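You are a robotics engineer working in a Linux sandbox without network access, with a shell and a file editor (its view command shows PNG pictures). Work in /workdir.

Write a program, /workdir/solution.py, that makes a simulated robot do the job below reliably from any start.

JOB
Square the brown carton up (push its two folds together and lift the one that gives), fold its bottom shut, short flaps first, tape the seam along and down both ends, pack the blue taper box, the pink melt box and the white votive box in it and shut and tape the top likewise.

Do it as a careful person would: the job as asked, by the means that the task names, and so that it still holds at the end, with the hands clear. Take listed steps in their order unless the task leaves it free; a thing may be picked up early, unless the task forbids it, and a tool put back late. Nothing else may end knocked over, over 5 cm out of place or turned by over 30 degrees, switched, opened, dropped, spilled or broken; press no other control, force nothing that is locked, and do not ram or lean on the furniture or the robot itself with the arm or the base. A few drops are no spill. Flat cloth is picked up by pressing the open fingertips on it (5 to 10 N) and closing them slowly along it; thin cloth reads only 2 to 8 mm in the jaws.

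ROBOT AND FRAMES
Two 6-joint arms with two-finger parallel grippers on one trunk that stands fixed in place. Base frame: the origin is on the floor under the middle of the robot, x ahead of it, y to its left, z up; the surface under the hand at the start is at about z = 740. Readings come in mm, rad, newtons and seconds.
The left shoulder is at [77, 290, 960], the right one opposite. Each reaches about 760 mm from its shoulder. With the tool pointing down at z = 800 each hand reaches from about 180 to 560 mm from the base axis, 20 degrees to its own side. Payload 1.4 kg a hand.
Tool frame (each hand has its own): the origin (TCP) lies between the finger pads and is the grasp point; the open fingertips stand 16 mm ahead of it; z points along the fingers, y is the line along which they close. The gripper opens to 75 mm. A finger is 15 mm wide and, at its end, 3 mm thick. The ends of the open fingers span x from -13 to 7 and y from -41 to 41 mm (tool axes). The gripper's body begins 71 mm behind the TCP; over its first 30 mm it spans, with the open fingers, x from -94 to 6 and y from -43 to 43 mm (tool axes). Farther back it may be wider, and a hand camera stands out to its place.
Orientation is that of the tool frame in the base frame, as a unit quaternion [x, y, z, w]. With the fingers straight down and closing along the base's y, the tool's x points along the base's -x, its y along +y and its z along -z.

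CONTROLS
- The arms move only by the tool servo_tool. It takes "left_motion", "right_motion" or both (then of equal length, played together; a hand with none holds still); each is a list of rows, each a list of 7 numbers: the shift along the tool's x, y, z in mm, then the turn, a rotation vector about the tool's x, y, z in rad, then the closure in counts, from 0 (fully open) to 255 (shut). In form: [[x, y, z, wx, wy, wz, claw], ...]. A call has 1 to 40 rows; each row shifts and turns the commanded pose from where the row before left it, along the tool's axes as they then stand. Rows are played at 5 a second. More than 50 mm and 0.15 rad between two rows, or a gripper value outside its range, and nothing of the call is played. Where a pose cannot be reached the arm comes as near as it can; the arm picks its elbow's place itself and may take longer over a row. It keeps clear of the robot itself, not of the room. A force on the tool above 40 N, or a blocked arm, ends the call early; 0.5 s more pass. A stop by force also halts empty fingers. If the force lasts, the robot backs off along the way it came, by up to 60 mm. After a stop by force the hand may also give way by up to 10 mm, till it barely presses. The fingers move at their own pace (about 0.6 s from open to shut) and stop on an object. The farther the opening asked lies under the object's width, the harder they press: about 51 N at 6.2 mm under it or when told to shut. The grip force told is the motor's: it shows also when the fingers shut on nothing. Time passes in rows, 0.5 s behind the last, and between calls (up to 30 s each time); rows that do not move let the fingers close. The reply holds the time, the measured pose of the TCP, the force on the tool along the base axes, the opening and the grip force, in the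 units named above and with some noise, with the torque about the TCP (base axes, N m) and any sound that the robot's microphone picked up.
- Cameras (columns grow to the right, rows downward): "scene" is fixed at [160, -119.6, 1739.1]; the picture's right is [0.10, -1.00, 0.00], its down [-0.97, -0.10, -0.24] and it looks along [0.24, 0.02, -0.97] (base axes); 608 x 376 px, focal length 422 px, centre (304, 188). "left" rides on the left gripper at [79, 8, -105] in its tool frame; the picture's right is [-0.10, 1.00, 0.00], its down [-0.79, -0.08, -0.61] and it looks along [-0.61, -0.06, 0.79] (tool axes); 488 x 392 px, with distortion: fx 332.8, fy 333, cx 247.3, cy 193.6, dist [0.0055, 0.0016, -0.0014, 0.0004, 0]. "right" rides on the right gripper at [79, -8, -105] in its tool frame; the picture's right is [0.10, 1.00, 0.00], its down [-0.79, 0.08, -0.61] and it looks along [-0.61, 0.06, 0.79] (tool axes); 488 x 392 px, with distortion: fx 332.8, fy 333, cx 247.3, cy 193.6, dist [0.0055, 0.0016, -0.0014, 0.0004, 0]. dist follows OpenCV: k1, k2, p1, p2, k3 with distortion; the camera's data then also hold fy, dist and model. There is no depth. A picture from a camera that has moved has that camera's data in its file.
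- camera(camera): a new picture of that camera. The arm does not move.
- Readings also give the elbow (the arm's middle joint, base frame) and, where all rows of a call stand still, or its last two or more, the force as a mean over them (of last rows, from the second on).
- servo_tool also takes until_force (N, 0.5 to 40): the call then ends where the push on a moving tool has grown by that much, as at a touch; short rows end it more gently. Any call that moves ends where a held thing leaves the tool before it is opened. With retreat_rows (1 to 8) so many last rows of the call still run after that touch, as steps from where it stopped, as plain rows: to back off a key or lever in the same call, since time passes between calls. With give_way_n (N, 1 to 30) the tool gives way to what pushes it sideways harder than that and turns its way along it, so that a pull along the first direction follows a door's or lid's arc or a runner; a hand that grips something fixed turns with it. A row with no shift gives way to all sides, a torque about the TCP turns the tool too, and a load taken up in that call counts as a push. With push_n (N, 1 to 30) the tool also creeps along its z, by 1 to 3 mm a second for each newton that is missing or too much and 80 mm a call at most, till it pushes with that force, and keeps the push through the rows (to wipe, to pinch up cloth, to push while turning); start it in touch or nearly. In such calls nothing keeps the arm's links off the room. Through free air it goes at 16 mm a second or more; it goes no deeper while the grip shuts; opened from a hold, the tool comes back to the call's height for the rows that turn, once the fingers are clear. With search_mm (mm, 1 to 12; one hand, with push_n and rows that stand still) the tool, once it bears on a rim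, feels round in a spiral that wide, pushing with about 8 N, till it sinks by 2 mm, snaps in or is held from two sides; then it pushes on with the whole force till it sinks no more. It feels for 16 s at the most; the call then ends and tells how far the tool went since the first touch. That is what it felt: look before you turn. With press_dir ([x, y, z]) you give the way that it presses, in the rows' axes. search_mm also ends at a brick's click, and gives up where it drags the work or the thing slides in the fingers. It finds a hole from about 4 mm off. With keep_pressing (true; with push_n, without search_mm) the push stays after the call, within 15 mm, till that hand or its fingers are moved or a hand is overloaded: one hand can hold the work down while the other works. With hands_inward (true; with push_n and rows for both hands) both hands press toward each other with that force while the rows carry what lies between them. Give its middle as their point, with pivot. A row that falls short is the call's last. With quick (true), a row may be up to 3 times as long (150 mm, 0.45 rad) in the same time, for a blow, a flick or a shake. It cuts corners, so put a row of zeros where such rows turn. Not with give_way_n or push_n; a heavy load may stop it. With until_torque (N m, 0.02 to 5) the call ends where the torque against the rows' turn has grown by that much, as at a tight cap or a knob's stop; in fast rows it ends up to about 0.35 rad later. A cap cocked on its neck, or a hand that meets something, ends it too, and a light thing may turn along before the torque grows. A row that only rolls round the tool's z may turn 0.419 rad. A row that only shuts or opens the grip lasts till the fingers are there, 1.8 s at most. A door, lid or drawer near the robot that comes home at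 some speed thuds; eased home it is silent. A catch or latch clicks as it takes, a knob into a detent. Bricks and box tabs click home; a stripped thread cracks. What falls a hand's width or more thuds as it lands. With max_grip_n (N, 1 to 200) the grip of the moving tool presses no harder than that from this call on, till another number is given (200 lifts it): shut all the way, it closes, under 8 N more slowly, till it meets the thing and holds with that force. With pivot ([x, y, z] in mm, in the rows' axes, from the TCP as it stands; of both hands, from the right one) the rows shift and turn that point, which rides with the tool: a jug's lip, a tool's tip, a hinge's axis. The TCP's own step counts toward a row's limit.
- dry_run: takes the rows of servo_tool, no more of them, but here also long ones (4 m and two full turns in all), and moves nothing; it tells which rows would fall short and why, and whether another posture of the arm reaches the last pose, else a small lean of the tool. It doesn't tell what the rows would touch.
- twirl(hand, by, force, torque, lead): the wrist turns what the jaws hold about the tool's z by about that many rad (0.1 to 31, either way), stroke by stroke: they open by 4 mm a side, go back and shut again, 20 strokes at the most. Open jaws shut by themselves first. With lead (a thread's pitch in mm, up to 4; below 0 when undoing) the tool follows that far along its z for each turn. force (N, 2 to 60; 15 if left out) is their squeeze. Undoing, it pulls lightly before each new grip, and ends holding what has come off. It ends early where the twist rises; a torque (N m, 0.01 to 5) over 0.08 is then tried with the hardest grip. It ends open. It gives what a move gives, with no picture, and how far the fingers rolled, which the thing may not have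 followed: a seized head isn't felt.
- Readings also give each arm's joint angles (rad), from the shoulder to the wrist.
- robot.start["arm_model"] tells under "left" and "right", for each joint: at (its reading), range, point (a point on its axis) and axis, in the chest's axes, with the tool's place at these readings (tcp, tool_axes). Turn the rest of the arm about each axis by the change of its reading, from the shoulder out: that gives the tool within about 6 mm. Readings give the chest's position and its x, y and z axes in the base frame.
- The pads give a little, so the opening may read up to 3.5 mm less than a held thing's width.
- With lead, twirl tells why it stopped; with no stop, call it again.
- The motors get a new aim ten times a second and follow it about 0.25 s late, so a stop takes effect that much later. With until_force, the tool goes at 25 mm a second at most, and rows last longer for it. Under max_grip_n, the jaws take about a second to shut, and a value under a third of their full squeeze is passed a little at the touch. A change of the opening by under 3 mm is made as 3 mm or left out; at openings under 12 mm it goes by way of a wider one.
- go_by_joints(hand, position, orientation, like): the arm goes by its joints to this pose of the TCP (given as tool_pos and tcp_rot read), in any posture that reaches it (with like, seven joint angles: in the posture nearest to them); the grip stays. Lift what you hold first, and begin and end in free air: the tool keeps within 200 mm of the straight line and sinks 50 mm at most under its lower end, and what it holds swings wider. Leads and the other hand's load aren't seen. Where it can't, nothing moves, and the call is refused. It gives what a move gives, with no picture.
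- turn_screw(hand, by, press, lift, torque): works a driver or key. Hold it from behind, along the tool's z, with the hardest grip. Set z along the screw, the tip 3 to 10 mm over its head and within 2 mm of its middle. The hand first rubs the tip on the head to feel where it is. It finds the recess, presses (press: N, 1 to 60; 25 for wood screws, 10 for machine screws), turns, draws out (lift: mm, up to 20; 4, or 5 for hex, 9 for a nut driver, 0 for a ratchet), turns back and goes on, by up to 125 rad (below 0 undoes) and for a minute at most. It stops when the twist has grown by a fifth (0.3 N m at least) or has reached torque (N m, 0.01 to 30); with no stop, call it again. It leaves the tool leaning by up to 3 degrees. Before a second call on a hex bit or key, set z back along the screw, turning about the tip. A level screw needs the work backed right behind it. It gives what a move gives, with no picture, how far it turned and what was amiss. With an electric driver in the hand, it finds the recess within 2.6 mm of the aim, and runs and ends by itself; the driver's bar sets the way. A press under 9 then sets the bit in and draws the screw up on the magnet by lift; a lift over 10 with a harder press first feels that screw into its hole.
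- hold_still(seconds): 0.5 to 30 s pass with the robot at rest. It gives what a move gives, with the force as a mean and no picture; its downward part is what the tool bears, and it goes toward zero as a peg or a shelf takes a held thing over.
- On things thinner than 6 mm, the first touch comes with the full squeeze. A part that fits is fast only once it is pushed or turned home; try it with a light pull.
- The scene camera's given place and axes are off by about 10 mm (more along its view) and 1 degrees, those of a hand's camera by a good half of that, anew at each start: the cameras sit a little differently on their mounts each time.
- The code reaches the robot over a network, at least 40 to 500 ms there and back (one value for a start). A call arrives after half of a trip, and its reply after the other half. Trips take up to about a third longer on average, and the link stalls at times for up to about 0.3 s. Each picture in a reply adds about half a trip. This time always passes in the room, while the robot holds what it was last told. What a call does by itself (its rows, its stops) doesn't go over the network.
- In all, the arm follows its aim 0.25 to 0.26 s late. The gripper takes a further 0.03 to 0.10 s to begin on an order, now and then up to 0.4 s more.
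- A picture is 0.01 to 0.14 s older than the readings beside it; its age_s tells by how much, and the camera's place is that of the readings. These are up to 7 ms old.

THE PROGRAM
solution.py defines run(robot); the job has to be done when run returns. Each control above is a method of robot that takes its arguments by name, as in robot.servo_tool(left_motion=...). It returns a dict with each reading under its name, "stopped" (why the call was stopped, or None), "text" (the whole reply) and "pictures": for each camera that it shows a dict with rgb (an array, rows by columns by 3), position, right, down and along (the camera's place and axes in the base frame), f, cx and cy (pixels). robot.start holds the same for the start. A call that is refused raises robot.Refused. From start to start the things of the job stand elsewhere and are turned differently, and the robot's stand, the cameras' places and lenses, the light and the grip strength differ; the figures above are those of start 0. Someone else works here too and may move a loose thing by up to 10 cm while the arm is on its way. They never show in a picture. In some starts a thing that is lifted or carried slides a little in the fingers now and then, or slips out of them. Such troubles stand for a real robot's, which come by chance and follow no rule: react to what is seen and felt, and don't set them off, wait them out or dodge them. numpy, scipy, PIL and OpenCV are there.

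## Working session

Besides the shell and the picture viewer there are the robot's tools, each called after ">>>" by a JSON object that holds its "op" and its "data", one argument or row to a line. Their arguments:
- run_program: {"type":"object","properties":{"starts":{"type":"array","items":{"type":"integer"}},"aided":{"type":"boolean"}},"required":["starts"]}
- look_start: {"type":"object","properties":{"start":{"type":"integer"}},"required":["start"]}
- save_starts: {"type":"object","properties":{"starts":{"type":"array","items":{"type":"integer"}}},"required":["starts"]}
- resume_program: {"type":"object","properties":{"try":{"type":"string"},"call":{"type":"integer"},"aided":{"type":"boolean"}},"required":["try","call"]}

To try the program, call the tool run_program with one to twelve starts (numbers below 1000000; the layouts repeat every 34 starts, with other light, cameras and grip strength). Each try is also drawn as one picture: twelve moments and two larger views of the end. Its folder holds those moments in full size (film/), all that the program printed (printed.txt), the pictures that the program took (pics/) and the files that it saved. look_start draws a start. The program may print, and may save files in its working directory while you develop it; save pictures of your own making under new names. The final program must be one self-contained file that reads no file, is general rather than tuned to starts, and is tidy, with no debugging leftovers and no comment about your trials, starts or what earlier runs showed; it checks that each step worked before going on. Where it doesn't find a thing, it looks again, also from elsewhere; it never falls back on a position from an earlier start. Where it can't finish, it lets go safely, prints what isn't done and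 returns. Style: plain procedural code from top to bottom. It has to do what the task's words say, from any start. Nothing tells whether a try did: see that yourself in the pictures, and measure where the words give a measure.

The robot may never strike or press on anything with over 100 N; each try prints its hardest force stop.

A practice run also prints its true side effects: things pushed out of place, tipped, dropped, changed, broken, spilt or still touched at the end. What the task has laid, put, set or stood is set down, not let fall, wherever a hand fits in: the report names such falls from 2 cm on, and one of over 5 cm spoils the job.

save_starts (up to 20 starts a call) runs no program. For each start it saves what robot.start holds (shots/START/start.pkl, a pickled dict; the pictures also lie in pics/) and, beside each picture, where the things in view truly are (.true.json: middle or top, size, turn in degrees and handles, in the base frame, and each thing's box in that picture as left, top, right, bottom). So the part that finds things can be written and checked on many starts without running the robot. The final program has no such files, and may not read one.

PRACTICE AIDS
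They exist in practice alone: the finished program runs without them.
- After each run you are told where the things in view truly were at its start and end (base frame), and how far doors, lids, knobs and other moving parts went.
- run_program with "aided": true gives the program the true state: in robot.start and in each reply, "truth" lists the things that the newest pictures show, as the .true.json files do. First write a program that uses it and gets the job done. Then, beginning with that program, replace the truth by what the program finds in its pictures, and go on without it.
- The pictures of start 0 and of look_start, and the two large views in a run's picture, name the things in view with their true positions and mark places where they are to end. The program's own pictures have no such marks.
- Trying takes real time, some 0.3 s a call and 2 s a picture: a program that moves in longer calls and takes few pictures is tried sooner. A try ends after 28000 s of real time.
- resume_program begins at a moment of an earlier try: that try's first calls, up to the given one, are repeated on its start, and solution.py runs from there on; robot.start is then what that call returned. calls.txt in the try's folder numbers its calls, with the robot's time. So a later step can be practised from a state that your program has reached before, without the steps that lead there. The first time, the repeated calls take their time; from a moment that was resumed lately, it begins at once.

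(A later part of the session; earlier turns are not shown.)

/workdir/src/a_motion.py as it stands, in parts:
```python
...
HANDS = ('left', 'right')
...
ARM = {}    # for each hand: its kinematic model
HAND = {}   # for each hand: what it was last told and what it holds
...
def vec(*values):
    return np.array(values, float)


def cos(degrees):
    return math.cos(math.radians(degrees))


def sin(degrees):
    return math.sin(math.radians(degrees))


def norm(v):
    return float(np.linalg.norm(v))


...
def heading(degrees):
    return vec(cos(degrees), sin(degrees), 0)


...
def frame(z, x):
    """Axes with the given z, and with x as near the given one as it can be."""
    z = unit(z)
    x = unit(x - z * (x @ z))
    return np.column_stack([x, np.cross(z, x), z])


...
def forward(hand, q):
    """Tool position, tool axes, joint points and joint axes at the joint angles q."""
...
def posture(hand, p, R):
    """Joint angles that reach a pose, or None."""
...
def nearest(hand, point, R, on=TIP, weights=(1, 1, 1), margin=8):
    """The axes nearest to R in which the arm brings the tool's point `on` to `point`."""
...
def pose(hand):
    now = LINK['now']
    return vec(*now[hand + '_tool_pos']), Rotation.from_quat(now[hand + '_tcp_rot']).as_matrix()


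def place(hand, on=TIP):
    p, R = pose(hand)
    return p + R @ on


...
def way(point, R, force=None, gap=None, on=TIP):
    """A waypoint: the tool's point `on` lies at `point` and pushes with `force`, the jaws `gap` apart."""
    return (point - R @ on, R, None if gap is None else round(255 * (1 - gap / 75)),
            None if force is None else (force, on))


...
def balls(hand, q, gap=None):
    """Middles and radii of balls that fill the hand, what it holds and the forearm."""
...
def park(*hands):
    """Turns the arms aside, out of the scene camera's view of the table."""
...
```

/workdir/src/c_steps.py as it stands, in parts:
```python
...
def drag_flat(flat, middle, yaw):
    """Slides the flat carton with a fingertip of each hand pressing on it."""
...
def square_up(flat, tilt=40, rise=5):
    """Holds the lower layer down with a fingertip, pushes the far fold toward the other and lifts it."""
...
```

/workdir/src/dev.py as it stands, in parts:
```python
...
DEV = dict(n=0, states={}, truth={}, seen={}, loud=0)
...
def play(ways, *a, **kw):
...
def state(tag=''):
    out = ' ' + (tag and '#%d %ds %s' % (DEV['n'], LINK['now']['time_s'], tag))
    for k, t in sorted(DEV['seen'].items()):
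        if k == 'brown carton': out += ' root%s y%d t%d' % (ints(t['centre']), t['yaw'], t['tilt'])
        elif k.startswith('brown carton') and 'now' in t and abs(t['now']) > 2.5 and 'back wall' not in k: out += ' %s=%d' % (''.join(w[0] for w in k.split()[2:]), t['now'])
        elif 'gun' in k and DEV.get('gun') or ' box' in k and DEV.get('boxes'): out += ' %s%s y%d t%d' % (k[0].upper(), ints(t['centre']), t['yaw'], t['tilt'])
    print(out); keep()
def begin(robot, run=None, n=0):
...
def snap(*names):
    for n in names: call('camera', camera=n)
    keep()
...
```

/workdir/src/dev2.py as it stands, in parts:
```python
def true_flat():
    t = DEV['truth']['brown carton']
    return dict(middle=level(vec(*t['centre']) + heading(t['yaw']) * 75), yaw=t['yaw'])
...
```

```bash
cd /workdir && cat src/c_steps.py; cat src/dev.py; cat src/dev2.py; cat body_full.py; cat off.py
```

```text
# ---------------------------------------------------------------- the carton

LENGTH, WIDTH, DEPTH, FLAP, BOARD = 210.0, 150.0, 101.0, 75.0, 3.5


def sides(carton):
    """Directions along the standing carton (toward the left arm) and across it (toward the robot)."""
    return heading(carton['yaw']), heading(carton['yaw'] + 90)


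def hinge(carton, name):
    """Middle of an upper flap's crease and the way in which the flap folds."""
    along, across = sides(carton)
    sign = 1 if name.startswith('near') else -1
    top = vec(*carton['middle'][:2], carton['rim'])
    if name.endswith('end'):
        return top + along * sign * LENGTH / 2 - Z * BOARD, -sign * heading(carton['yaw'] + carton['shear'])
    return top + heading(carton['yaw'] + 90 + carton['shear']) * sign * WIDTH / 2, -sign * across


def drag_flat(flat, middle, yaw):
    """Slides the flat carton with a fingertip of each hand pressing on it."""
    def touch(hand, share, height, force=None):
        turned = flat['yaw'] + wrap(yaw - flat['yaw']) * share
        point = flat['middle'] + (middle - flat['middle']) * share + about(Z, turned) @ spots[hand] + Z * height
        out = heading(bearing(point - shoulder(hand)))
        return way(point, nearest(hand, point, frame(-Z, -out)), force, 0)

    across = about(Z, -(flat['yaw'] + wrap(yaw - flat['yaw']) / 2)) @ Y
    across = across * min(125 / max(abs(across[0]), 1e-3), 100 / max(abs(across[1]), 1e-3))
    spots = dict(left=across, right=-across)
    for hand in HANDS:
        travel(hand, touch(hand, 0, 50))
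    move({hand: [touch(hand, 0, 14)] for hand in HANDS}, tries=1)
    play({hand: [touch(hand, 0, 9, -Z * 3), touch(hand, 0, 9, -Z * 8)] for hand in HANDS}, shift=5)
    for share in (0.5, 1):
        for hand in HANDS:
            adopt(hand, [Z])
        play({hand: [touch(hand, s, 9, -Z * 8) for s in (share - 0.25, share)] for hand in HANDS}, shift=12)
    for hand in HANDS:
        adopt(hand, [Z])
    play({hand: [way(place(hand) + Z * 45, pose(hand)[1])] for hand in HANDS}, shift=15)
    park()


def square_up(flat, tilt=40, rise=5):
    """Holds the lower layer down with a fingertip, pushes the far fold toward the other and lifts it."""
    right, ahead = heading(flat['yaw']), heading(flat['yaw'] + 90)
    pin = frame(ahead * sin(tilt) - Z * cos(tilt), -right)
    edge = flat['middle'] - right * 13 - ahead * (DEPTH / 2 + FLAP)
    crease = flat['middle'] + right * 35 - ahead * 25
    spot = flat['middle'] - right * 13 + ahead * 70
    down = nearest('right', spot, frame(-Z, right))

    def fold(angle, force=0.0, out=0, up=0):
        radius = np.interp(angle, [0, 15, 45], [148, 148, 130]) + out
        lean = np.interp(angle, [0, 15, 60], [20, 20, 50])
        point = crease + right * radius * cos(angle) + Z * (radius * sin(angle) + up)
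        return way(point, frame(-right * sin(lean) - Z * cos(lean), -ahead), -right * force, 0)

    travel('right', way(spot + Z * 45, down, gap=0))
    travel('left', way(edge - ahead * 16 + Z * 50, pin, gap=0))
    move(dict(left=[way(edge - ahead * 16 + Z * 15, pin)], right=[way(spot + Z * 18, down)]), tries=1)
    play(dict(left=[way(edge - ahead * 16, pin)] + [way(edge - ahead * 16 - Z * 2, pin, -Z * 2)],
              right=[way(spot + Z * 12, down, -Z * 4), way(spot + Z * 12, down, -Z * 12)]), shift=6)
    edge = vec(*edge[:2], place('left')[2]); print(edge); snap('left')
    for reach, up, force in ((-6, 0, -Z * 1.5), (0, 0, ahead * 2 - Z), (4, rise / 2, ahead * 3), (8, rise, ahead * 3), (11, rise, ahead * 3)):
        adopt('left', [ahead, Z] if reach > -6 else [Z])
        play(dict(left=[way(edge + ahead * reach + Z * up, pin, force)]), shift=3)
        print('    ', reach, (place('left') - edge) @ ahead, (place('left') - edge)[2]); snap('left')
    point = place('left')
    adopt('left')
    play(dict(left=[way(point, pin, -Z * 6), way(point, pin, -Z * 12)]), shift=3)
    print('    pressed', (place('left') - edge) @ ahead, (place('left') - edge)[2]); snap('left')
    move(dict(right=[way(spot + Z * 40, down)]))
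    travel('right', fold(0, out=17, up=45))
    move(dict(right=[fold(0, out=17, up=12)]), tries=1)
    play(dict(right=[fold(0, out=17, up=-2)]), shift=8)
    play(dict(right=[fold(angle, 3.5) for angle in (0, 0, 4, 8, 16)] + [fold(25, 3), fold(35, 2), fold(45, 1)]), shift=6)
    play(dict(right=[fold(angle) for angle in range(50, 159, 6)]), shift=12); snap('scene')
    play(dict(right=[fold(angle) for angle in range(150, 59, -10)]), shift=15)
    (p, R), (q, Q) = pose('left'), pose('right')
    move(dict(left=[(p + Z * 12, R), (p + Z * 25 - ahead * 22, R), (p + Z * 90 - ahead * 30 - right * 60, R)],
              right=[(q + right * 20 + Z * 10, Q), (q + right * 40 + Z * 30, Q), (q + right * 60 + Z * 50, Q)]))


def stand_up(edge, inward, middle, yaw, tall, camera):
    """Takes the lying carton by the edge of its upper flap and stands it with that flap on top.

    `inward` points from that edge into the carton; the flap ends on the carton's side toward `yaw`.
    """
    def hold(crease, azimuth, pitch, back=0, gap=None):
        down = heading(azimuth) * cos(pitch) - Z * sin(pitch)
        side = heading(azimuth + 90 * camera)
        fingers = down * cos(30) - side * sin(30)
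        return way(crease - down * 42 + side * 15 - fingers * back, frame(fingers, side), gap=gap, on=0 * TIP)

    start, azimuth = edge + inward * FLAP, bearing(inward)
    end = vec(*middle[:2], TABLE + tall) + heading(yaw) * (WIDTH / 2 + 2)
    travel('right', hold(start + Z * 10, azimuth, 26, 60, 75))
    move(dict(right=[hold(start - Z * 14, azimuth, 26, 50), hold(start - Z * 10, azimuth, 26)]), tries=1)
    play(dict(right=[hold(start - Z * 4, azimuth, 26, gap=37), hold(start, azimuth, 26, gap=0)]), rest=4, max_grip_n=200)
    state('pinched')
    path = []
    for share, pitch, height in ((0.05, 40, 225), (0.2, 60, 248), (0.4, 85, tall + 49), (0.6, 96, tall + 24), (1, 96, tall + 14)):
        crease = level(start + (end - start) * share) + Z * height
        path.append(hold(crease, azimuth + wrap(yaw - azimuth) * share, pitch))
    play(dict(right=path), shift=20)
    play(dict(right=[hold(end, yaw, 92)]), shift=8)
    grip('right', 45)
    lift_off('right', 75)


def lift_off(hand, rise):
    """Raises the hand straight up."""
    point, R = place(hand), pose(hand)[1]
    move({hand: [way(point + Z * up, nearest(hand, point + Z * up, R)) for up in (rise / 3, rise * 2 / 3, rise)]})


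RAMP = vec(-25, 0, -3)   # on the sloping back of the shut fingers


def fold_flap(hand, carton, name, beyond):
    """Presses a standing flap over by its edge, then pushes on its face: flat, or far into the carton."""
    crease, inward = hinge(carton, name)
    if name.endswith('side'):
        crease = crease + sides(carton)[0] * 25

    def at(ahead, up, tilt, force, on):
        point = crease + inward * ahead + Z * up
        R = nearest(hand, point, frame(-Z * cos(tilt) - inward * sin(tilt), -inward), on)
        return way(point, R, force, 0, on)

    def edge(angle, push, press):
        return at(76 * sin(angle) - 2 * cos(angle), 76 * cos(angle) + 2 * sin(angle), 33, inward * push - Z * press, RAMP)

    def face(angle, tilt, press, radius=50):
        force = inward * min(cos(angle), 0) * press / 2 - Z * press
        return at(radius * sin(angle) - 2 * cos(angle), radius * cos(angle) + 2 * sin(angle), tilt, force, TIP)

    travel(hand, at(-10, 110, 33, None, RAMP))
    move({hand: [at(-10, 86, 33, None, RAMP)]}, tries=1)
    path = [edge(0, 1, 4), edge(14, 2, 8), edge(28, 2, 8), edge(42, 2, 8), edge(56, 1, 8), edge(70, 0, 8),
            face(82, 28, 8), face(94, 20, 8)]
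    back = [face(70, 20, 2, 45), face(40, 20, 0)]
    if beyond:
        path += [face(110, 15, 6, 53), face(128, 15, 6, 57), face(142, 15, 6, 61), face(150, 15, 6, 63)]
        back = [face(125, 15, 3, 57), face(100, 15, 2, 55), face(70, 15, 0, 55)]
    for step in path:
        if not move({hand: [step]}, shift=8):
            break
    move({hand: back}, shift=8, rest=0)
    move({hand: [at(30, 105, 15, None, TIP)]}, rest=0)


def hold_shut(carton):
    """Presses both long flaps flat with the left fingers astride the seam, and keeps them so."""
    along = sides(carton)[0]
    point = vec(*carton['middle'][:2], carton['rim']) + along * 55
    R = frame(-along * sin(35) - Z * cos(35), along)
    travel('left', way(point + Z * 100, R, gap=75))
    move(dict(left=[way(point + Z * 60, R)]), tries=2)
    for height, gap, force in ((42, 70, 4), (30, 58, 10), (18, 46, 12), (8, 40, 13), (4, 40, 15)):
        move(dict(left=[way(point + Z * height, R, -Z * force, gap)]), shift=8, rest=2)


# ---------------------------------------------------------------- the tape gun
# Its frame: origin in the roller, x along the handle toward the roller, y toward the roll of tape.

def on_handle(back, tilt, camera, up=0):
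    """Where the tool holds the handle, in the gun's frame; camera is 1 for the camera toward the roller."""
    return vec(-back, 35, up), frame(vec(sin(tilt), 0, -cos(tilt)), camera * vec(cos(tilt), 0, sin(tilt)))


def holding(gun, grasp, back=0, gap=None):
    R = gun[1] @ grasp[1]
    return way(gun[0] + gun[1] @ grasp[0] - R[:, 2] * back, R, gap=gap, on=0 * TIP)


def shift_gun(gun, goal):
    """Lays the gun down in another pose."""
    grasp = on_handle(205, 0, -1)
    travel('right', holding(gun, grasp, 75, 60))
    move(dict(right=[holding(gun, grasp)]), tries=2)
    grip('right', 0)
    play(dict(right=[holding(gun, grasp, 22), holding(goal, grasp, 22)]))
    play(dict(right=[holding(goal, grasp)]), shift=10)
    grip('right', 60)
    lift_off('right', 90)


def take_gun(gun):
    grasp = on_handle(210, 20, 1, 6)
    travel('right', holding(gun, grasp, 90, 60))
    move(dict(right=[holding(gun, grasp)]), tries=2)
    grip('right', 0)
    inside = [(*(grasp[1].T @ (vec(x, y, 0) - grasp[0])), r) for x, y, r in ((-280, 35, 22), (-109, 62, 60), (-50, 20, 32), (0, 0, 28))]
    HAND['right'].update(load=(Z * 4, np.array(inside[1][:3])), held=inside)
    p, R = holding(gun, grasp)[:2]
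    play(dict(right=[(p + Z * 90, R)]))
    return grasp


def lay_gun(gun, grasp):
    p, R = holding(gun, grasp)[:2]
    travel('right', (p + Z * 70, R))
    move(dict(right=[(p + Z * 15, R)]), tries=1)
    HAND['right'].update(load=None, held=[])
    play(dict(right=[(p, R)]), shift=6)
    grip('right', 60)
    move(dict(right=[holding(gun, grasp, 90)]))


def tape_seam(carton, grasp):
    """Rolls tape up the far end, along the seam and down the near end, and cuts it."""
    along, across = sides(carton)
    top = vec(*carton['middle'][:2], carton['rim'] + BOARD / 2)
    roller = grasp[1].T @ -grasp[0]
    wall, deck = LENGTH / 2 + 14.5, 13.0

    def at(ahead, up, slope, push=0.0, press=0.0):
        nose = -(along * cos(slope) + Z * sin(slope))
        R = frame(np.cross(nose, Z * cos(slope) - along * sin(slope)), nose) @ grasp[1]
        return way(top + along * ahead + Z * up, R, along * push - Z * press, on=roller)

    def roll(*stations):
        for station in stations:
            adopt('right', [along, Z], roller)
            play(dict(right=[at(*station)]), shift=6, turn=0.05)
            P = place('right', roller) - top; print('   #%d' % DEV['n'], station, ints((P @ along, P @ across, P[2])))

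    travel('right', at(-wall - 40, -20, 86))
    move(dict(right=[at(-wall - 14, -55, 86)]), tries=2)
    snap('left')
    roll((-wall, -55, 86, 1), (-wall, -55, 86, 4.5), (-wall, -35, 86, 4.5, -1), (-wall, -17, 86, 4.5, -1), (-wall - 3, -8, 85), (-wall - 3, 22, 80))
    move(dict(right=[at(-80, 22, 76)]), shift=8)
    roll((-80, deck, 76, 0, 2), (-80, deck, 76, 0, 5), (-60, deck, 78, 1, 5), (-40, deck, 78, 1, 5))
    snap('left'); state('half')
    point, R = place('left'), pose('left')[1]
    move(dict(left=[way(point, R), way(point + Z * 25 + along * 10, R, gap=0)]), shift=10)
    point = top + along * 45 - across * 58
    R = nearest('left', point, frame(-0.45 * along + 0.5 * across - 0.7 * Z, along))
    move(dict(left=[way(point + Z * 25, R), way(point + Z * 6, R)]), tries=1)
    play(dict(left=[way(point, R, -Z * 4)]))
    adopt('left', [Z])
    play(dict(left=[way(point, R, -Z * force) for force in (9, 14, 18)]))
    state('steady')
    roll(*[(ahead, deck, slope, 0, 5) for ahead, slope in ((-15, 75), (15, 70), (45, 62), (70, 52), (88, 43))])
    snap('left', 'scene'); state('end of top')
    roll((92, 22, 40))
    for station in ((wall + 14, 22, 38), (wall + 14, -10, 38), (wall + 10, -45, 38)):
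        move(dict(right=[at(*station)]), shift=8); snap('left')
    state('before wall')
    roll((wall, -45, 38, -2), (wall, -45, 38, -4.5)); snap('left', 'scene'); state('pressed')
    return at, roll


# ======== dev harness
import pickle, glob, os, json, time, sys
np.set_printoptions(precision=1, suppress=True, linewidth=170)
DEV = dict(n=0, states={}, truth={}, seen={}, loud=0)
def ints(v): return '(' + ','.join('%d' % round(a) for a in v) + ')'
def notes(r):
    return ' | '.join(l for l in r['text'].split('\n') if l and not l.startswith(('stops so far', 'left_', 'right_', 'time_s', 'chest', 'left joints', 'right joints', 'truth')))
def _truth(r):
    if isinstance(r.get('truth'), list):
        DEV['seen'] = {t['name']: t for t in r['truth']}; DEV['truth'].update(DEV['seen'])
def keep():
    DEV['states'][DEV['n']] = pickle.dumps((HAND, ROOM, {k: v for k, v in LINK['now'].items() if k not in ('pictures', 'arm_model')}, DEV['truth']))
def dump():
    keep(); pickle.dump(dict(states=DEV['states'], arm=ARM), open('states.pkl', 'wb'))
_call = call
def call(control, **kw):
    if 'before' in DEV and DEV['before'] != DEV['n']: pass
    r = _call(control, **kw); DEV['n'] += 1; _truth(r)
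    if control != 'camera' and notes(r): print('   #%d' % DEV['n'], notes(r)[:200])
    return r
_play = play
def play(ways, *a, **kw):
    if not DEV.get('inmove'): keep()
    ok = _play(ways, *a, **kw); keep()
    if DEV['loud']:
        out = '#%d' % DEV['n']
        for h in ways:
            q, Q = pose(h); p, R = ways[h][-1][:2]
            out += ' %s %s e%s r%s F%s w%.0f' % (h[0].upper(), ints(p + R @ TIP), ints(q + Q @ TIP - p - R @ TIP), ints(np.degrees(rotvec(Q @ R.T))), ints(LINK['now'][h + '_ft_force']), opening(h))
        print(out, end=''); state()
    return ok
def state(tag=''):
    out = ' ' + (tag and '#%d %ds %s' % (DEV['n'], LINK['now']['time_s'], tag))
    for k, t in sorted(DEV['seen'].items()):
        if k == 'brown carton': out += ' root%s y%d t%d' % (ints(t['centre']), t['yaw'], t['tilt'])
        elif k.startswith('brown carton') and 'now' in t and abs(t['now']) > 2.5 and 'back wall' not in k: out += ' %s=%d' % (''.join(w[0] for w in k.split()[2:]), t['now'])
        elif 'gun' in k and DEV.get('gun') or ' box' in k and DEV.get('boxes'): out += ' %s%s y%d t%d' % (k[0].upper(), ints(t['centre']), t['yaw'], t['tilt'])
    print(out); keep()
def begin(robot, run=None, n=0):
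    LINK.update(robot=robot, now=robot.start); DEV['n'] = n
    if run:
        old = pickle.load(open(glob.glob('/workdir/runs/%s_*' % run)[0] + '/states.pkl', 'rb'))
        ARM.update(old['arm']); DEV['states'] = {k: v for k, v in old['states'].items() if k <= n}
        if n not in DEV['states']: print('WARNING: state of call', max(DEV['states']))
        hand, room, now, DEV['truth'] = pickle.loads(DEV['states'][max(DEV['states'])]); HAND.update(hand); ROOM.update(room)
        if 'left_tool_pos' not in robot.start: LINK['now'] = now
    else: load_arms(robot.start)
    _truth(robot.start)
def run(robot):
    import traceback
    try: body(robot)
    except Exception: print(" <- ".join("%s:%d" % (f.name, f.lineno) for f in traceback.extract_tb(sys.exc_info()[2])[::-1]), repr(sys.exc_info()[1]))
    dump()
def snap(*names):
    for n in names: call('camera', camera=n)
    keep()
def ang(n): return DEV['truth'].get('brown carton ' + n, {}).get('now')
def true_shear(): return ang('left wall') if 'brown carton left wall' in DEV['seen'] else ang('right wall') if 'brown carton right wall' in DEV['seen'] else 180 - ang('back wall')
def true_carton():
    t = DEV['truth']['brown carton']; e = heading(t['yaw']); phi = true_shear(); r = vec(*t['centre'])
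    up = r[2] < 830
    d = about(Z, -phi if up else phi) @ e; k = np.cross(Z, e) * (-1 if up else 1)
    c = r + d * 75 + k * 1.75
    yaw = 135 + wrap(t['yaw'] - 135, 180)
    return dict(middle=level(c), yaw=yaw, shear=wrap(bearing(d) - yaw - 90, 180), rim=r[2] + 50.5)
def true_gun():
    t = DEV['truth']['green tape gun']
    return vec(*t['centre']) + about(Z, t['yaw']) @ vec(141, -52, 0), about(Z, t['yaw'])
def true_flat():
    t = DEV['truth']['brown carton']
    return dict(middle=level(vec(*t['centre']) + heading(t['yaw']) * 75), yaw=t['yaw'])
def true_lying():
    t = DEV['truth']['brown carton']; e = heading(t['yaw']); a = np.cross(Z, e); phi = true_shear()
    return vec(*t['centre']) + Z * (3.5 + 150 * sin(phi)) + e * 150 * cos(phi) - a * 125.5, a
def standing():
    c = true_carton(); ROOM['blocks'] = [(c['middle'], heading(c['yaw']), (118, 88), c['rim'] + 77)]; return c
if os.environ.get('MOCK'):
    def true_lying(): return vec(315, -45, 893), X
    def true_carton(): return dict(middle=vec(450, -120, 740), yaw=145, shear=0, rim=916 if not ROOM.get('upright') else 843)
def body(robot):
    begin(robot); park(); snap('scene'); state('start')
    flat = true_flat()
    drag_flat(flat, vec(440, -135, 740), -82); state('dragged')
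    drag_flat(true_flat(), vec(430, -130, 740), -90); state('dragged')
    square_up(true_flat()); state('squared')
    flat = true_flat(); ROOM['blocks'] = [(flat['middle'] + Y * 75, Y, (120, 130), 900)]
    park(); snap('scene'); state('parked')
    stand_up(*true_lying(), vec(450, -120, 740), 145 + 90, 176, -1); state('stood')
    for hand, name in (('right', 'near end'), ('right', 'far end'), ('left', 'far side'), ('left', 'near side')):
        standing(); park(); snap('scene'); state(name); DEV['loud'] = 1
        fold_flap(hand, standing(), name, hand == 'right'); DEV['loud'] = 0
    park(); snap('scene'); state('folded')
    hold_shut(standing()); state('held')
    c = true_carton(); ROOM['blocks'] = [(c['middle'], heading(c['yaw']), (110, 80), c['rim'] + 5)]
    gun = vec(462, -443, 769) + about(Z, 6) @ vec(141, -52, 0), about(Z, 6); ROOM['home'] = gun
    roll = vec(425, -415, 769); G = about(Z, 68); goal = roll - G @ vec(-109, 62, 0), G
    shift_gun(gun, goal); snap('right'); DEV['gun'] = 1; state('gun')
    if 'green tape gun' in DEV['seen']: goal = true_gun()
    ROOM['gun'] = goal; ROOM['grasp'] = take_gun(goal); snap('right'); state('taken')
    ROOM['carton'] = true_carton()
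    tape_seam(ROOM['carton'], ROOM['grasp'])
"""offline use of the sources"""
import pickle,glob,os
os.environ['MOCK']='1'
for f in sorted(glob.glob('/workdir/src/[a-d]_*.py'))+['/workdir/src/dev.py','/workdir/src/dev2.py']: exec(open(f).read())
class Rb: start=pickle.load(open('/workdir/shots/18/start.pkl','rb'))
begin(Rb)
def states(run): return pickle.load(open(glob.glob('/workdir/runs/%s*'%run)[0]+'/states.pkl','rb'))['states']
def at_call(run,n):
    st=states(run); H,room,now,DEV['truth']=pickle.loads(st[max(k for k in st if k<=n)]); DEV['seen']=DEV['truth']
    HAND.update(H); ROOM.update(room); LINK['now']=now
def whole(h,q,gap=None):
    P,r=balls(h,q,gap); pts=forward(h,q)[2]
    return np.vstack([P,[pts[1]+(pts[2]-pts[1])*t for t in (0,0.33,0.66,1)]]),np.r_[r,[50]*4]
def apart(A,B): return (np.linalg.norm(A[0][:,None]-B[0][None],axis=2)-A[1][:,None]-B[1][None]).min()
def margin(h,q):
    rng=ARM[h]['range']; return np.degrees(np.minimum(q-rng[:,0]-[0,0,0.35,0,0,0],rng[:,1]-q)).min()
```

```bash
cd /workdir && cat mock.py && python lay.py | head -50
```

```text
"""mock.py START | RUN CALL : runs solution.py on a kinematic stand-in (no physics)."""
import sys,glob,pickle,os,runpy,numpy as np,kin,lay,traceback
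from scipy.spatial.transform import Rotation as Rot
class Mock:
    class Refused(Exception): pass
    def __init__(s,start,run=None,n=0):
        s.M,s.start=kin.load(start); s.q={h:s.M[h]['at'].copy() for h in s.M}; s.truth=list(lay.things(start).values()); s.t=0; s.claw={h:0 for h in s.M}
        s.pics=s.start['pictures']
        if run:
            st=pickle.load(open(run+'/states.pkl','rb'))['states']; H,room,now,truth=pickle.loads(st[max(k for k in st if k<=n)])
            s.q={h:H[h]['q'] for h in H}; s.cmd={h:H[h]['aim'] for h in H}; s.claw={h:H[h]['claw'] for h in H}
            s.truth=[dict(v,name=k) for k,v in truth.items()]
            s.start=s.reply()
        else:
            s.cmd={h:kin.fk(s.M[h],s.q[h])[:2] for h in s.M}; s.start=dict(s.start,truth=s.truth)
    def reply(s):
        r=dict(time_s=s.t,stopped=None,text='',pictures={},truth=s.truth)
        for h in s.M:
            p,R=kin.fk(s.M[h],s.q[h])[:2]
            r.update({h+'_tool_pos':p.tolist(),h+'_tcp_rot':Rot.from_matrix(R).as_quat().tolist(),h+'_ft_force':[0,0,0],h+'_moment':[0,0,0],h+'_gripper_width':75-s.claw[h]/255*75,h+'_finger_force':0,h+'_joint angles':np.insert(s.q[h],2,0).tolist()})
        return r
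    def servo_tool(s,**kw):
        LAG=np.radians([0.4,1.0,1.05,1.3,1.0,0.85])
        for h in s.M:
            rows=kw.get(h+'_motion') or []
            assert len(rows)<=40
            for r in rows:
                assert np.linalg.norm(r[:3])<=50 and np.linalg.norm(r[3:6])<=0.15 and 0<=r[6]<=255,r
                p,R=s.cmd[h]; s.cmd[h]=(p+R@r[:3],R@Rot.from_rotvec(r[3:6]).as_matrix()); s.claw[h]=r[6]
                q,e=kin.ik(s.M[h],*s.cmd[h],s.q[h])
                if e>3: print('MOCK: out of reach',h,s.cmd[h][0],e)
                s.q[h]=np.clip(s.q[h],q-LAG,q+LAG)
        s.t+=0.8+0.2*max(len(kw.get(h+'_motion') or []) for h in s.M)
        return s.reply()
    def hold_still(s,seconds): s.t+=seconds; return s.reply()
    def camera(s,camera): return dict(pictures={camera:s.pics[camera]},text='',truth=s.truth)
if len(sys.argv)>2:
    run=glob.glob('/workdir/runs/%s_*'%sys.argv[1])[0]; r=Mock(int(run.split('start')[1])%34,run,int(sys.argv[2]))
else: r=Mock(int(sys.argv[1]))
os.makedirs('/tmp/mock',exist_ok=True); os.chdir('/tmp/mock'); os.environ['MOCK']='1'
runpy.run_path('/workdir/solution.py')['run'](r); print('MOCK END, time %.0f'%r.t)
 0 d    0    0 | C  378 -105  -90 | B  374  208    2 | P  308  113   13 | W  562   83  116 | G    -    -    -
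 1 d    0  -50 | C  354 -190  -69 | B  305  115  -13 | P  280   -3    1 | W  475   58 -121 | G    -    -    -
 2 d  100  -50 | C    -    -    - | B  456  144  178 | P  389   23 -169 | W  641   47  -28 | G    -    -    -
 3 d   50    0 | C  453 -145  -78 | B  377  168 -171 | P  490   57   -9 | W  612   90  -90 | G    -    -    -
 4 d  150  100 | C  513  -79  -83 | B  479  277 -178 | P  455  144   -8 | W  728  294   58 | G    -    -    -
 5 d   50  100 | C  428  -58  -73 | B  564  310    2 | P  342  209 -169 | W  554  181  -54 | G    -    -    -
 6 d  100  -50 | C  478 -155  -90 | B  448  100    2 | P  423   15   -4 | W  631  120  120 | G    -    -    -
 7 d  100   50 | C  474  -61  -79 | B  721  151 -122 | P  411  109    7 | W  558  176  142 | G    -    -    -
 8 d  100  -50 | C    -    -    - | B  512   73 -124 | P  355   11 -169 | W  368  119   39 | G    -    -    -
 9 d  150  -50 | C    -    -    - | B  640  112  -19 | P  482  111    6 | W  683    4    2 | G    -    -    -
10 d  100   50 | C  435  -85  -91 | B  485  228    5 | P  465  116  114 | W  613  126 -169 | G    -    -    -
11 d  100 -100 | C  429 -194  -86 | B  622   74 -148 | P  464  -10  149 | W  620  -39    1 | G    -    -    -
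12 d  150 -100 | C  488 -231  -99 | B  521   78  -33 | P  436  -44   10 | W  702  -30   24 | G    -    -    -
13 d  150    0 | C  528 -105  -90 | B  458  185  155 | P  473   65   -4 | W  700  106  105 | G    -    -    -
14 d  100  -50 | C    -    -    - | B  469  122   18 | P  393   29  176 | W  672  132   61 | G    -    -    -
15 d    0    0 | C  422 -120 -102 | B  394  181    0 | P  386   63 -177 | W  553   79    2 | G    -    -    -
16 d  100    0 | C  498 -128  -99 | B  429  183    2 | P  395  108   -7 | W  601   84  150 | G    -    -    -
17 d   50    0 | C  428 -105  -90 | B  500  104 -110 | P  359  116 -158 | W  614  112  106 | G    -    -    -
18 d   50   50 | C  428  -55  -90 | B  398  200    2 | P  396  118    5 | W  628  174 -110 | G    -    -    -
19 d    0  -50 | C    -    -    - | B  348  100    2 | P  323   15   -4 | W  546   51   79 | G    -    -    -
20 d  150  -50 | C  491 -165  -63 | B  461  105   11 | P  436   -2  177 | W  672  -43  -72 | G    -    -    -
21 d   50    0 | C  458 -144 -119 | B  479  169   -7 | P  335   70  -18 | W  563   58  142 | G    -    -    -
22 d  150  100 | C  461  -20  -94 | B  574  238    0 | P  508  168    2 | W  434  309    8 | G    -    -    -
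23 d    0   50 | C  411 -144  -12 | B  391  189  -96 | P  538  227   14 | W  541   98  -38 | G  412 -443    6
24 d    0    0 | C  378 -105  -90 | B  348  150    2 | P  323   65   -4 | W  602   99   79 | G    -    -    -
25 d  150  100 | C  510  -60  -87 | B  471  296  -12 | P  403  177   87 | W  659  198  -13 | G    -    -    -
26 d   50    0 | C  375 -165   11 | B  380  178  -10 | P  374   54 -157 | W  514   77 -174 | G    -    -    -
27 d    0    0 | C  419 -142  -98 | B  575  157  -87 | P  394  100  163 | W  275  197   97 | G    -    -    -
28 d   50   50 | C  408  -63  -90 | B  382  196   -5 | P  396  113   -6 | W  555  207  157 | G    -    -    -
29 d  150  -50 | C    -    -    - | B  470  129  -20 | P  549   22    8 | W  740  101   15 | G    -    -    -
30 d   50  -50 | C    -    -    - | B  449  135  -15 | P  346   11 -172 | W  541   23  160 | G    -    -    -
31 d   50   50 | C  337  -21  -83 | B  388  248   -7 | P  490  130   -2 | W  623  120  107 | G    -    -    -
32 d  100  -50 | C    -    -    - | B  458  126  -12 | P  662  111  -25 | W  484    9  -19 | G    -    -    -
33 d   50 -100 | C    -    -    - | B  374   78 -159 | P  342  -35   18 | W  543    4  152 | G    -    -    -
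purple wax rosette 32 [348. 286. 766. 132.  38.  38.  39.] [348. 286. 766. 132.]
teal wax rosette 27 [ 408.  286.  766. -154.   40.   40.   39.] [ 408.  286.  766. -154.]
pink wax bloom 32 [348. 344. 766.  95.  34.  34.  39.] [348. 344. 766.  95.]
concrete candle trough 18 [428. 540. 763. -90. 250. 120.  46.] [428. 540. 763. -90.]
plant board 21 [408. 315. 750. -90. 112. 176.  20.] [408. 315. 750. -90.]
tall wax cactus 10 [ 468.  315.  782. -117.   24.   24.   71.] [ 468.  315.  782. -117.]
yellow wax bloom 10 [348. 736. 766. -53.  34.  34.  39.] [348. 736. 766. -53.]
wooden tube wick 4 [408. 736. 771. -90.   8.   8.  52.] [408. 736. 771. -90.]
green tape gun 1 [ 412. -493.  769.    6.  307.  125.   58.] [ 412. -493.  769.    6.]
```

View /workdir/start0/pics/000_scene.png

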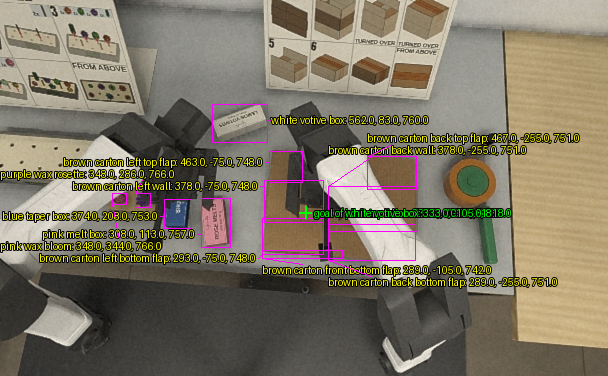

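```bash
cd /workdir && cat >> src/dev2.py <<'EOF'
def whole(h,q,gap=None):
    P,r=balls(h,q,gap); pts=forward(h,q)[2]
    return np.vstack([P,[pts[1]+(pts[2]-pts[1])*t for t in (0,0.33,0.66,1)]]),np.r_[r,[50]*4]
def apart(A,B): return (np.linalg.norm(A[0][:,None]-B[0][None],axis=2)-A[1][:,None]-B[1][None]).min()
def margin(h,q):
    rng=ARM[h]['range']; return np.degrees(np.minimum(q-rng[:,0]-[0,0,0.35,0,0,0],rng[:,1]-q)).min()
def shelf(h,q):
    P,r=balls(h,q); out=np.column_stack([P[:,0]-160,P[:,2]-870])
    return (np.linalg.norm(np.maximum(out,0),axis=1)+np.minimum(out.max(axis=1),0)-r).min()
if os.environ.get('MOCK'):
    _plan=plan
    def plan(ways,*a):
        st=_plan(ways,*a); n=len(next(iter(st.values()))); worst=[1e3,1e3,1e3]
        for i in range(1,n):
            q={h:(st[h][i]['q'] if h in st else HAND[h]['q']) for h in HANDS}
            worst=np.minimum(worst,[apart(whole('left',q['left']),whole('right',q['right'])),min(shelf(h,q[h]) for h in st),min(margin(h,q[h]) for h in st)])
        if worst[0]<25 or worst[1]<10 or worst[2]<3:
            import traceback
            print('CHECK #%d'%DEV['n'],'apart %d shelf %d margin %d'%tuple(worst),[('%s:%d'%(f.name,f.lineno)) for f in traceback.extract_stack() if f.name not in('play','move','plan','travel')][-1])
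        return st
EOF
cat > mk.sh <<'EOF'
cat src/a_motion.py $(ls src/b_*.py 2>/dev/null) src/c_steps.py $(ls src/d_*.py 2>/dev/null) src/dev.py src/dev2.py body.py > solution.py && if [ -n "$1" ]; then python mock.py "$@" | grep -E 'MOCK|Trouble|Error|CHECK' | cut -c1-220 | tail -${T:-24}; fi
EOF
cat > body.py <<'EOF'
def body(robot):
    begin(robot); park(); snap('scene')
    drag_flat(true_flat(), vec(470, -110, 740), -95); state('dragged'); DEV['loud'] = 1
    square_up(true_flat() if not os.environ.get('MOCK') else dict(middle=vec(470,-110,740),yaw=-95), 35); state('squared')
EOF
sh mk.sh 18
```

```text
CHECK #7 apart 102 shelf 175 margin 1 drag_flat:469
CHECK #8 apart 107 shelf 189 margin -8 drag_flat:472
route:388 <- travel:412 <- square_up:491 <- body:790 <- run:738 Trouble('a pose is out of reach')
MOCK END, time 30
```

```bash
cd /workdir && cat > t5.py <<'EOF'
exec(open('off.py').read())
for x in (440,470,520):
  for y in (-60,-110):
    for yaw in (-90,-100,-110,-120):
      out=''
      for tilt in (30,35,40,45):
        right,ahead=heading(yaw),heading(yaw+90); mid=vec(x,y,740)
        pin=frame(ahead*sin(tilt)-Z*cos(tilt),-right); edge=mid-right*13-ahead*125.5
        res=[]
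        for up in (0,50):
            w=way(edge-ahead*16+Z*up,pin); q=posture('left',*w[:2])
            res.append((margin('left',q),shelf('left',q)) if q is not None else (-99,-99))
        out+='  t%d m%3d/%3d s%3d |'%(tilt,res[0][0],res[1][0],res[0][1])
      print(x,y,yaw,out)
EOF
python t5.py
```

```text
440 -60 -90   t30 m 60/ 57 s 10 |  t35 m 55/ 55 s -6 |  t40 m 50/ 50 s-22 |  t45 m 45/ 45 s-37 |
440 -60 -100   t30 m 61/ 63 s  9 |  t35 m 58/ 58 s -6 |  t40 m 53/ 53 s-23 |  t45 m 49/ 49 s-38 |
440 -60 -110   t30 m 50/ 51 s 13 |  t35 m 46/ 47 s -1 |  t40 m 43/ 43 s-16 |  t45 m 40/ 40 s-31 |
440 -60 -120   t30 m 41/ 43 s 25 |  t35 m 37/ 38 s 10 |  t40 m 33/ 34 s -3 |  t45 m 30/ 30 s-15 |
440 -110 -90   t30 m 55/ 48 s 10 |  t35 m 54/ 51 s -6 |  t40 m 49/ 49 s-22 |  t45 m 44/ 44 s-37 |
440 -110 -100   t30 m 62/ 61 s  9 |  t35 m 57/ 57 s -6 |  t40 m 53/ 53 s-23 |  t45 m 48/ 48 s-38 |
440 -110 -110   t30 m 63/ 65 s 13 |  t35 m 59/ 60 s -1 |  t40 m 56/ 56 s-16 |  t45 m 53/ 53 s-31 |
440 -110 -120   t30 m 53/ 55 s 25 |  t35 m 49/ 50 s 10 |  t40 m 45/ 45 s -3 |  t45 m 42/ 41 s-15 |
470 -60 -90   t30 m 60/ 57 s 36 |  t35 m 56/ 56 s 20 |  t40 m 51/ 51 s  5 |  t45 m 46/ 46 s -7 |
470 -60 -100   t30 m 64/ 64 s 35 |  t35 m 60/ 60 s 19 |  t40 m 55/ 55 s  4 |  t45 m 51/ 51 s -8 |
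470 -60 -110   t30 m 53/ 55 s 40 |  t35 m 49/ 50 s 25 |  t40 m 46/ 46 s 11 |  t45 m 43/ 43 s -1 |
470 -60 -120   t30 m 45/ 47 s 52 |  t35 m 41/ 42 s 39 |  t40 m 37/ 37 s 26 |  t45 m 34/ 33 s 14 |
470 -110 -90   t30 m 55/ 48 s 36 |  t35 m 55/ 52 s 20 |  t40 m 50/ 50 s  5 |  t45 m 45/ 45 s -7 |
470 -110 -100   t30 m 63/ 62 s 35 |  t35 m 59/ 59 s 19 |  t40 m 54/ 54 s  4 |  t45 m 50/ 50 s -8 |
470 -110 -110   t30 m 66/ 66 s 40 |  t35 m 62/ 63 s 25 |  t40 m 59/ 59 s 11 |  t45 m 55/ 55 s -1 |
470 -110 -120   t30 m 53/ 53 s 52 |  t35 m 52/ 52 s 39 |  t40 m 48/ 49 s 26 |  t45 m 45/ 44 s 14 |
520 -60 -90   t30 m 62/ 57 s 84 |  t35 m 57/ 57 s 69 |  t40 m 53/ 53 s 54 |  t45 m 48/ 48 s 41 |
520 -60 -100   t30 m 66/ 66 s 83 |  t35 m 62/ 62 s 67 |  t40 m 58/ 58 s 53 |  t45 m 54/ 54 s 41 |
520 -60 -110   t30 m 57/ 57 s 88 |  t35 m 56/ 56 s 74 |  t40 m 52/ 52 s 60 |  t45 m 49/ 48 s 45 |
520 -60 -120   t30 m 43/ 43 s101 |  t35 m 43/ 43 s 87 |  t40 m 42/ 42 s 68 |  t45 m 41/ 40 s 49 |
520 -110 -90   t30 m 48/ 46 s 84 |  t35 m 52/ 51 s 69 |  t40 m 52/ 52 s 54 |  t45 m 47/ 47 s 41 |
520 -110 -100   t30 m 65/ 61 s 83 |  t35 m 61/ 61 s 67 |  t40 m 57/ 57 s 53 |  t45 m 53/ 53 s 41 |
520 -110 -110   t30 m 61/ 61 s 88 |  t35 m 60/ 60 s 74 |  t40 m 59/ 59 s 60 |  t45 m 58/ 58 s 48 |
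520 -110 -120   t30 m 47/ 47 s101 |  t35 m 47/ 47 s 87 |  t40 m 46/ 46 s 72 |  t45 m 45/ 45 s 53 |
```

```bash
cd /workdir && python - <<'EOF'
s=open('src/c_steps.py').read()
s=s.replace("""    play({hand: [way(place(hand) + Z * 45, pose(hand)[1])] for hand in HANDS}, shift=15)
    park()
""","""    tips = {hand: place(hand) + Z * 45 for hand in HANDS}
    play({hand: [way(tips[hand], nearest(hand, tips[hand], pose(hand)[1]))] for hand in HANDS}, shift=15)
    park()
""")
s=s.replace("down = nearest('right', spot, frame(-Z, right))","down = nearest('right', spot + Z * 45, frame(-Z - right * 0.3, right))")
open('src/c_steps.py','w').write(s)
EOF
sh mk.sh 18
```

```text
CHECK #7 apart 102 shelf 175 margin 1 drag_flat:469
CHECK #11 apart -7 shelf 49 margin 19 square_up:493
CHECK #32 apart -11 shelf 161 margin 37 square_up:511
CHECK #34 apart -8 shelf 163 margin 37 square_up:512
MOCK END, time 87
```

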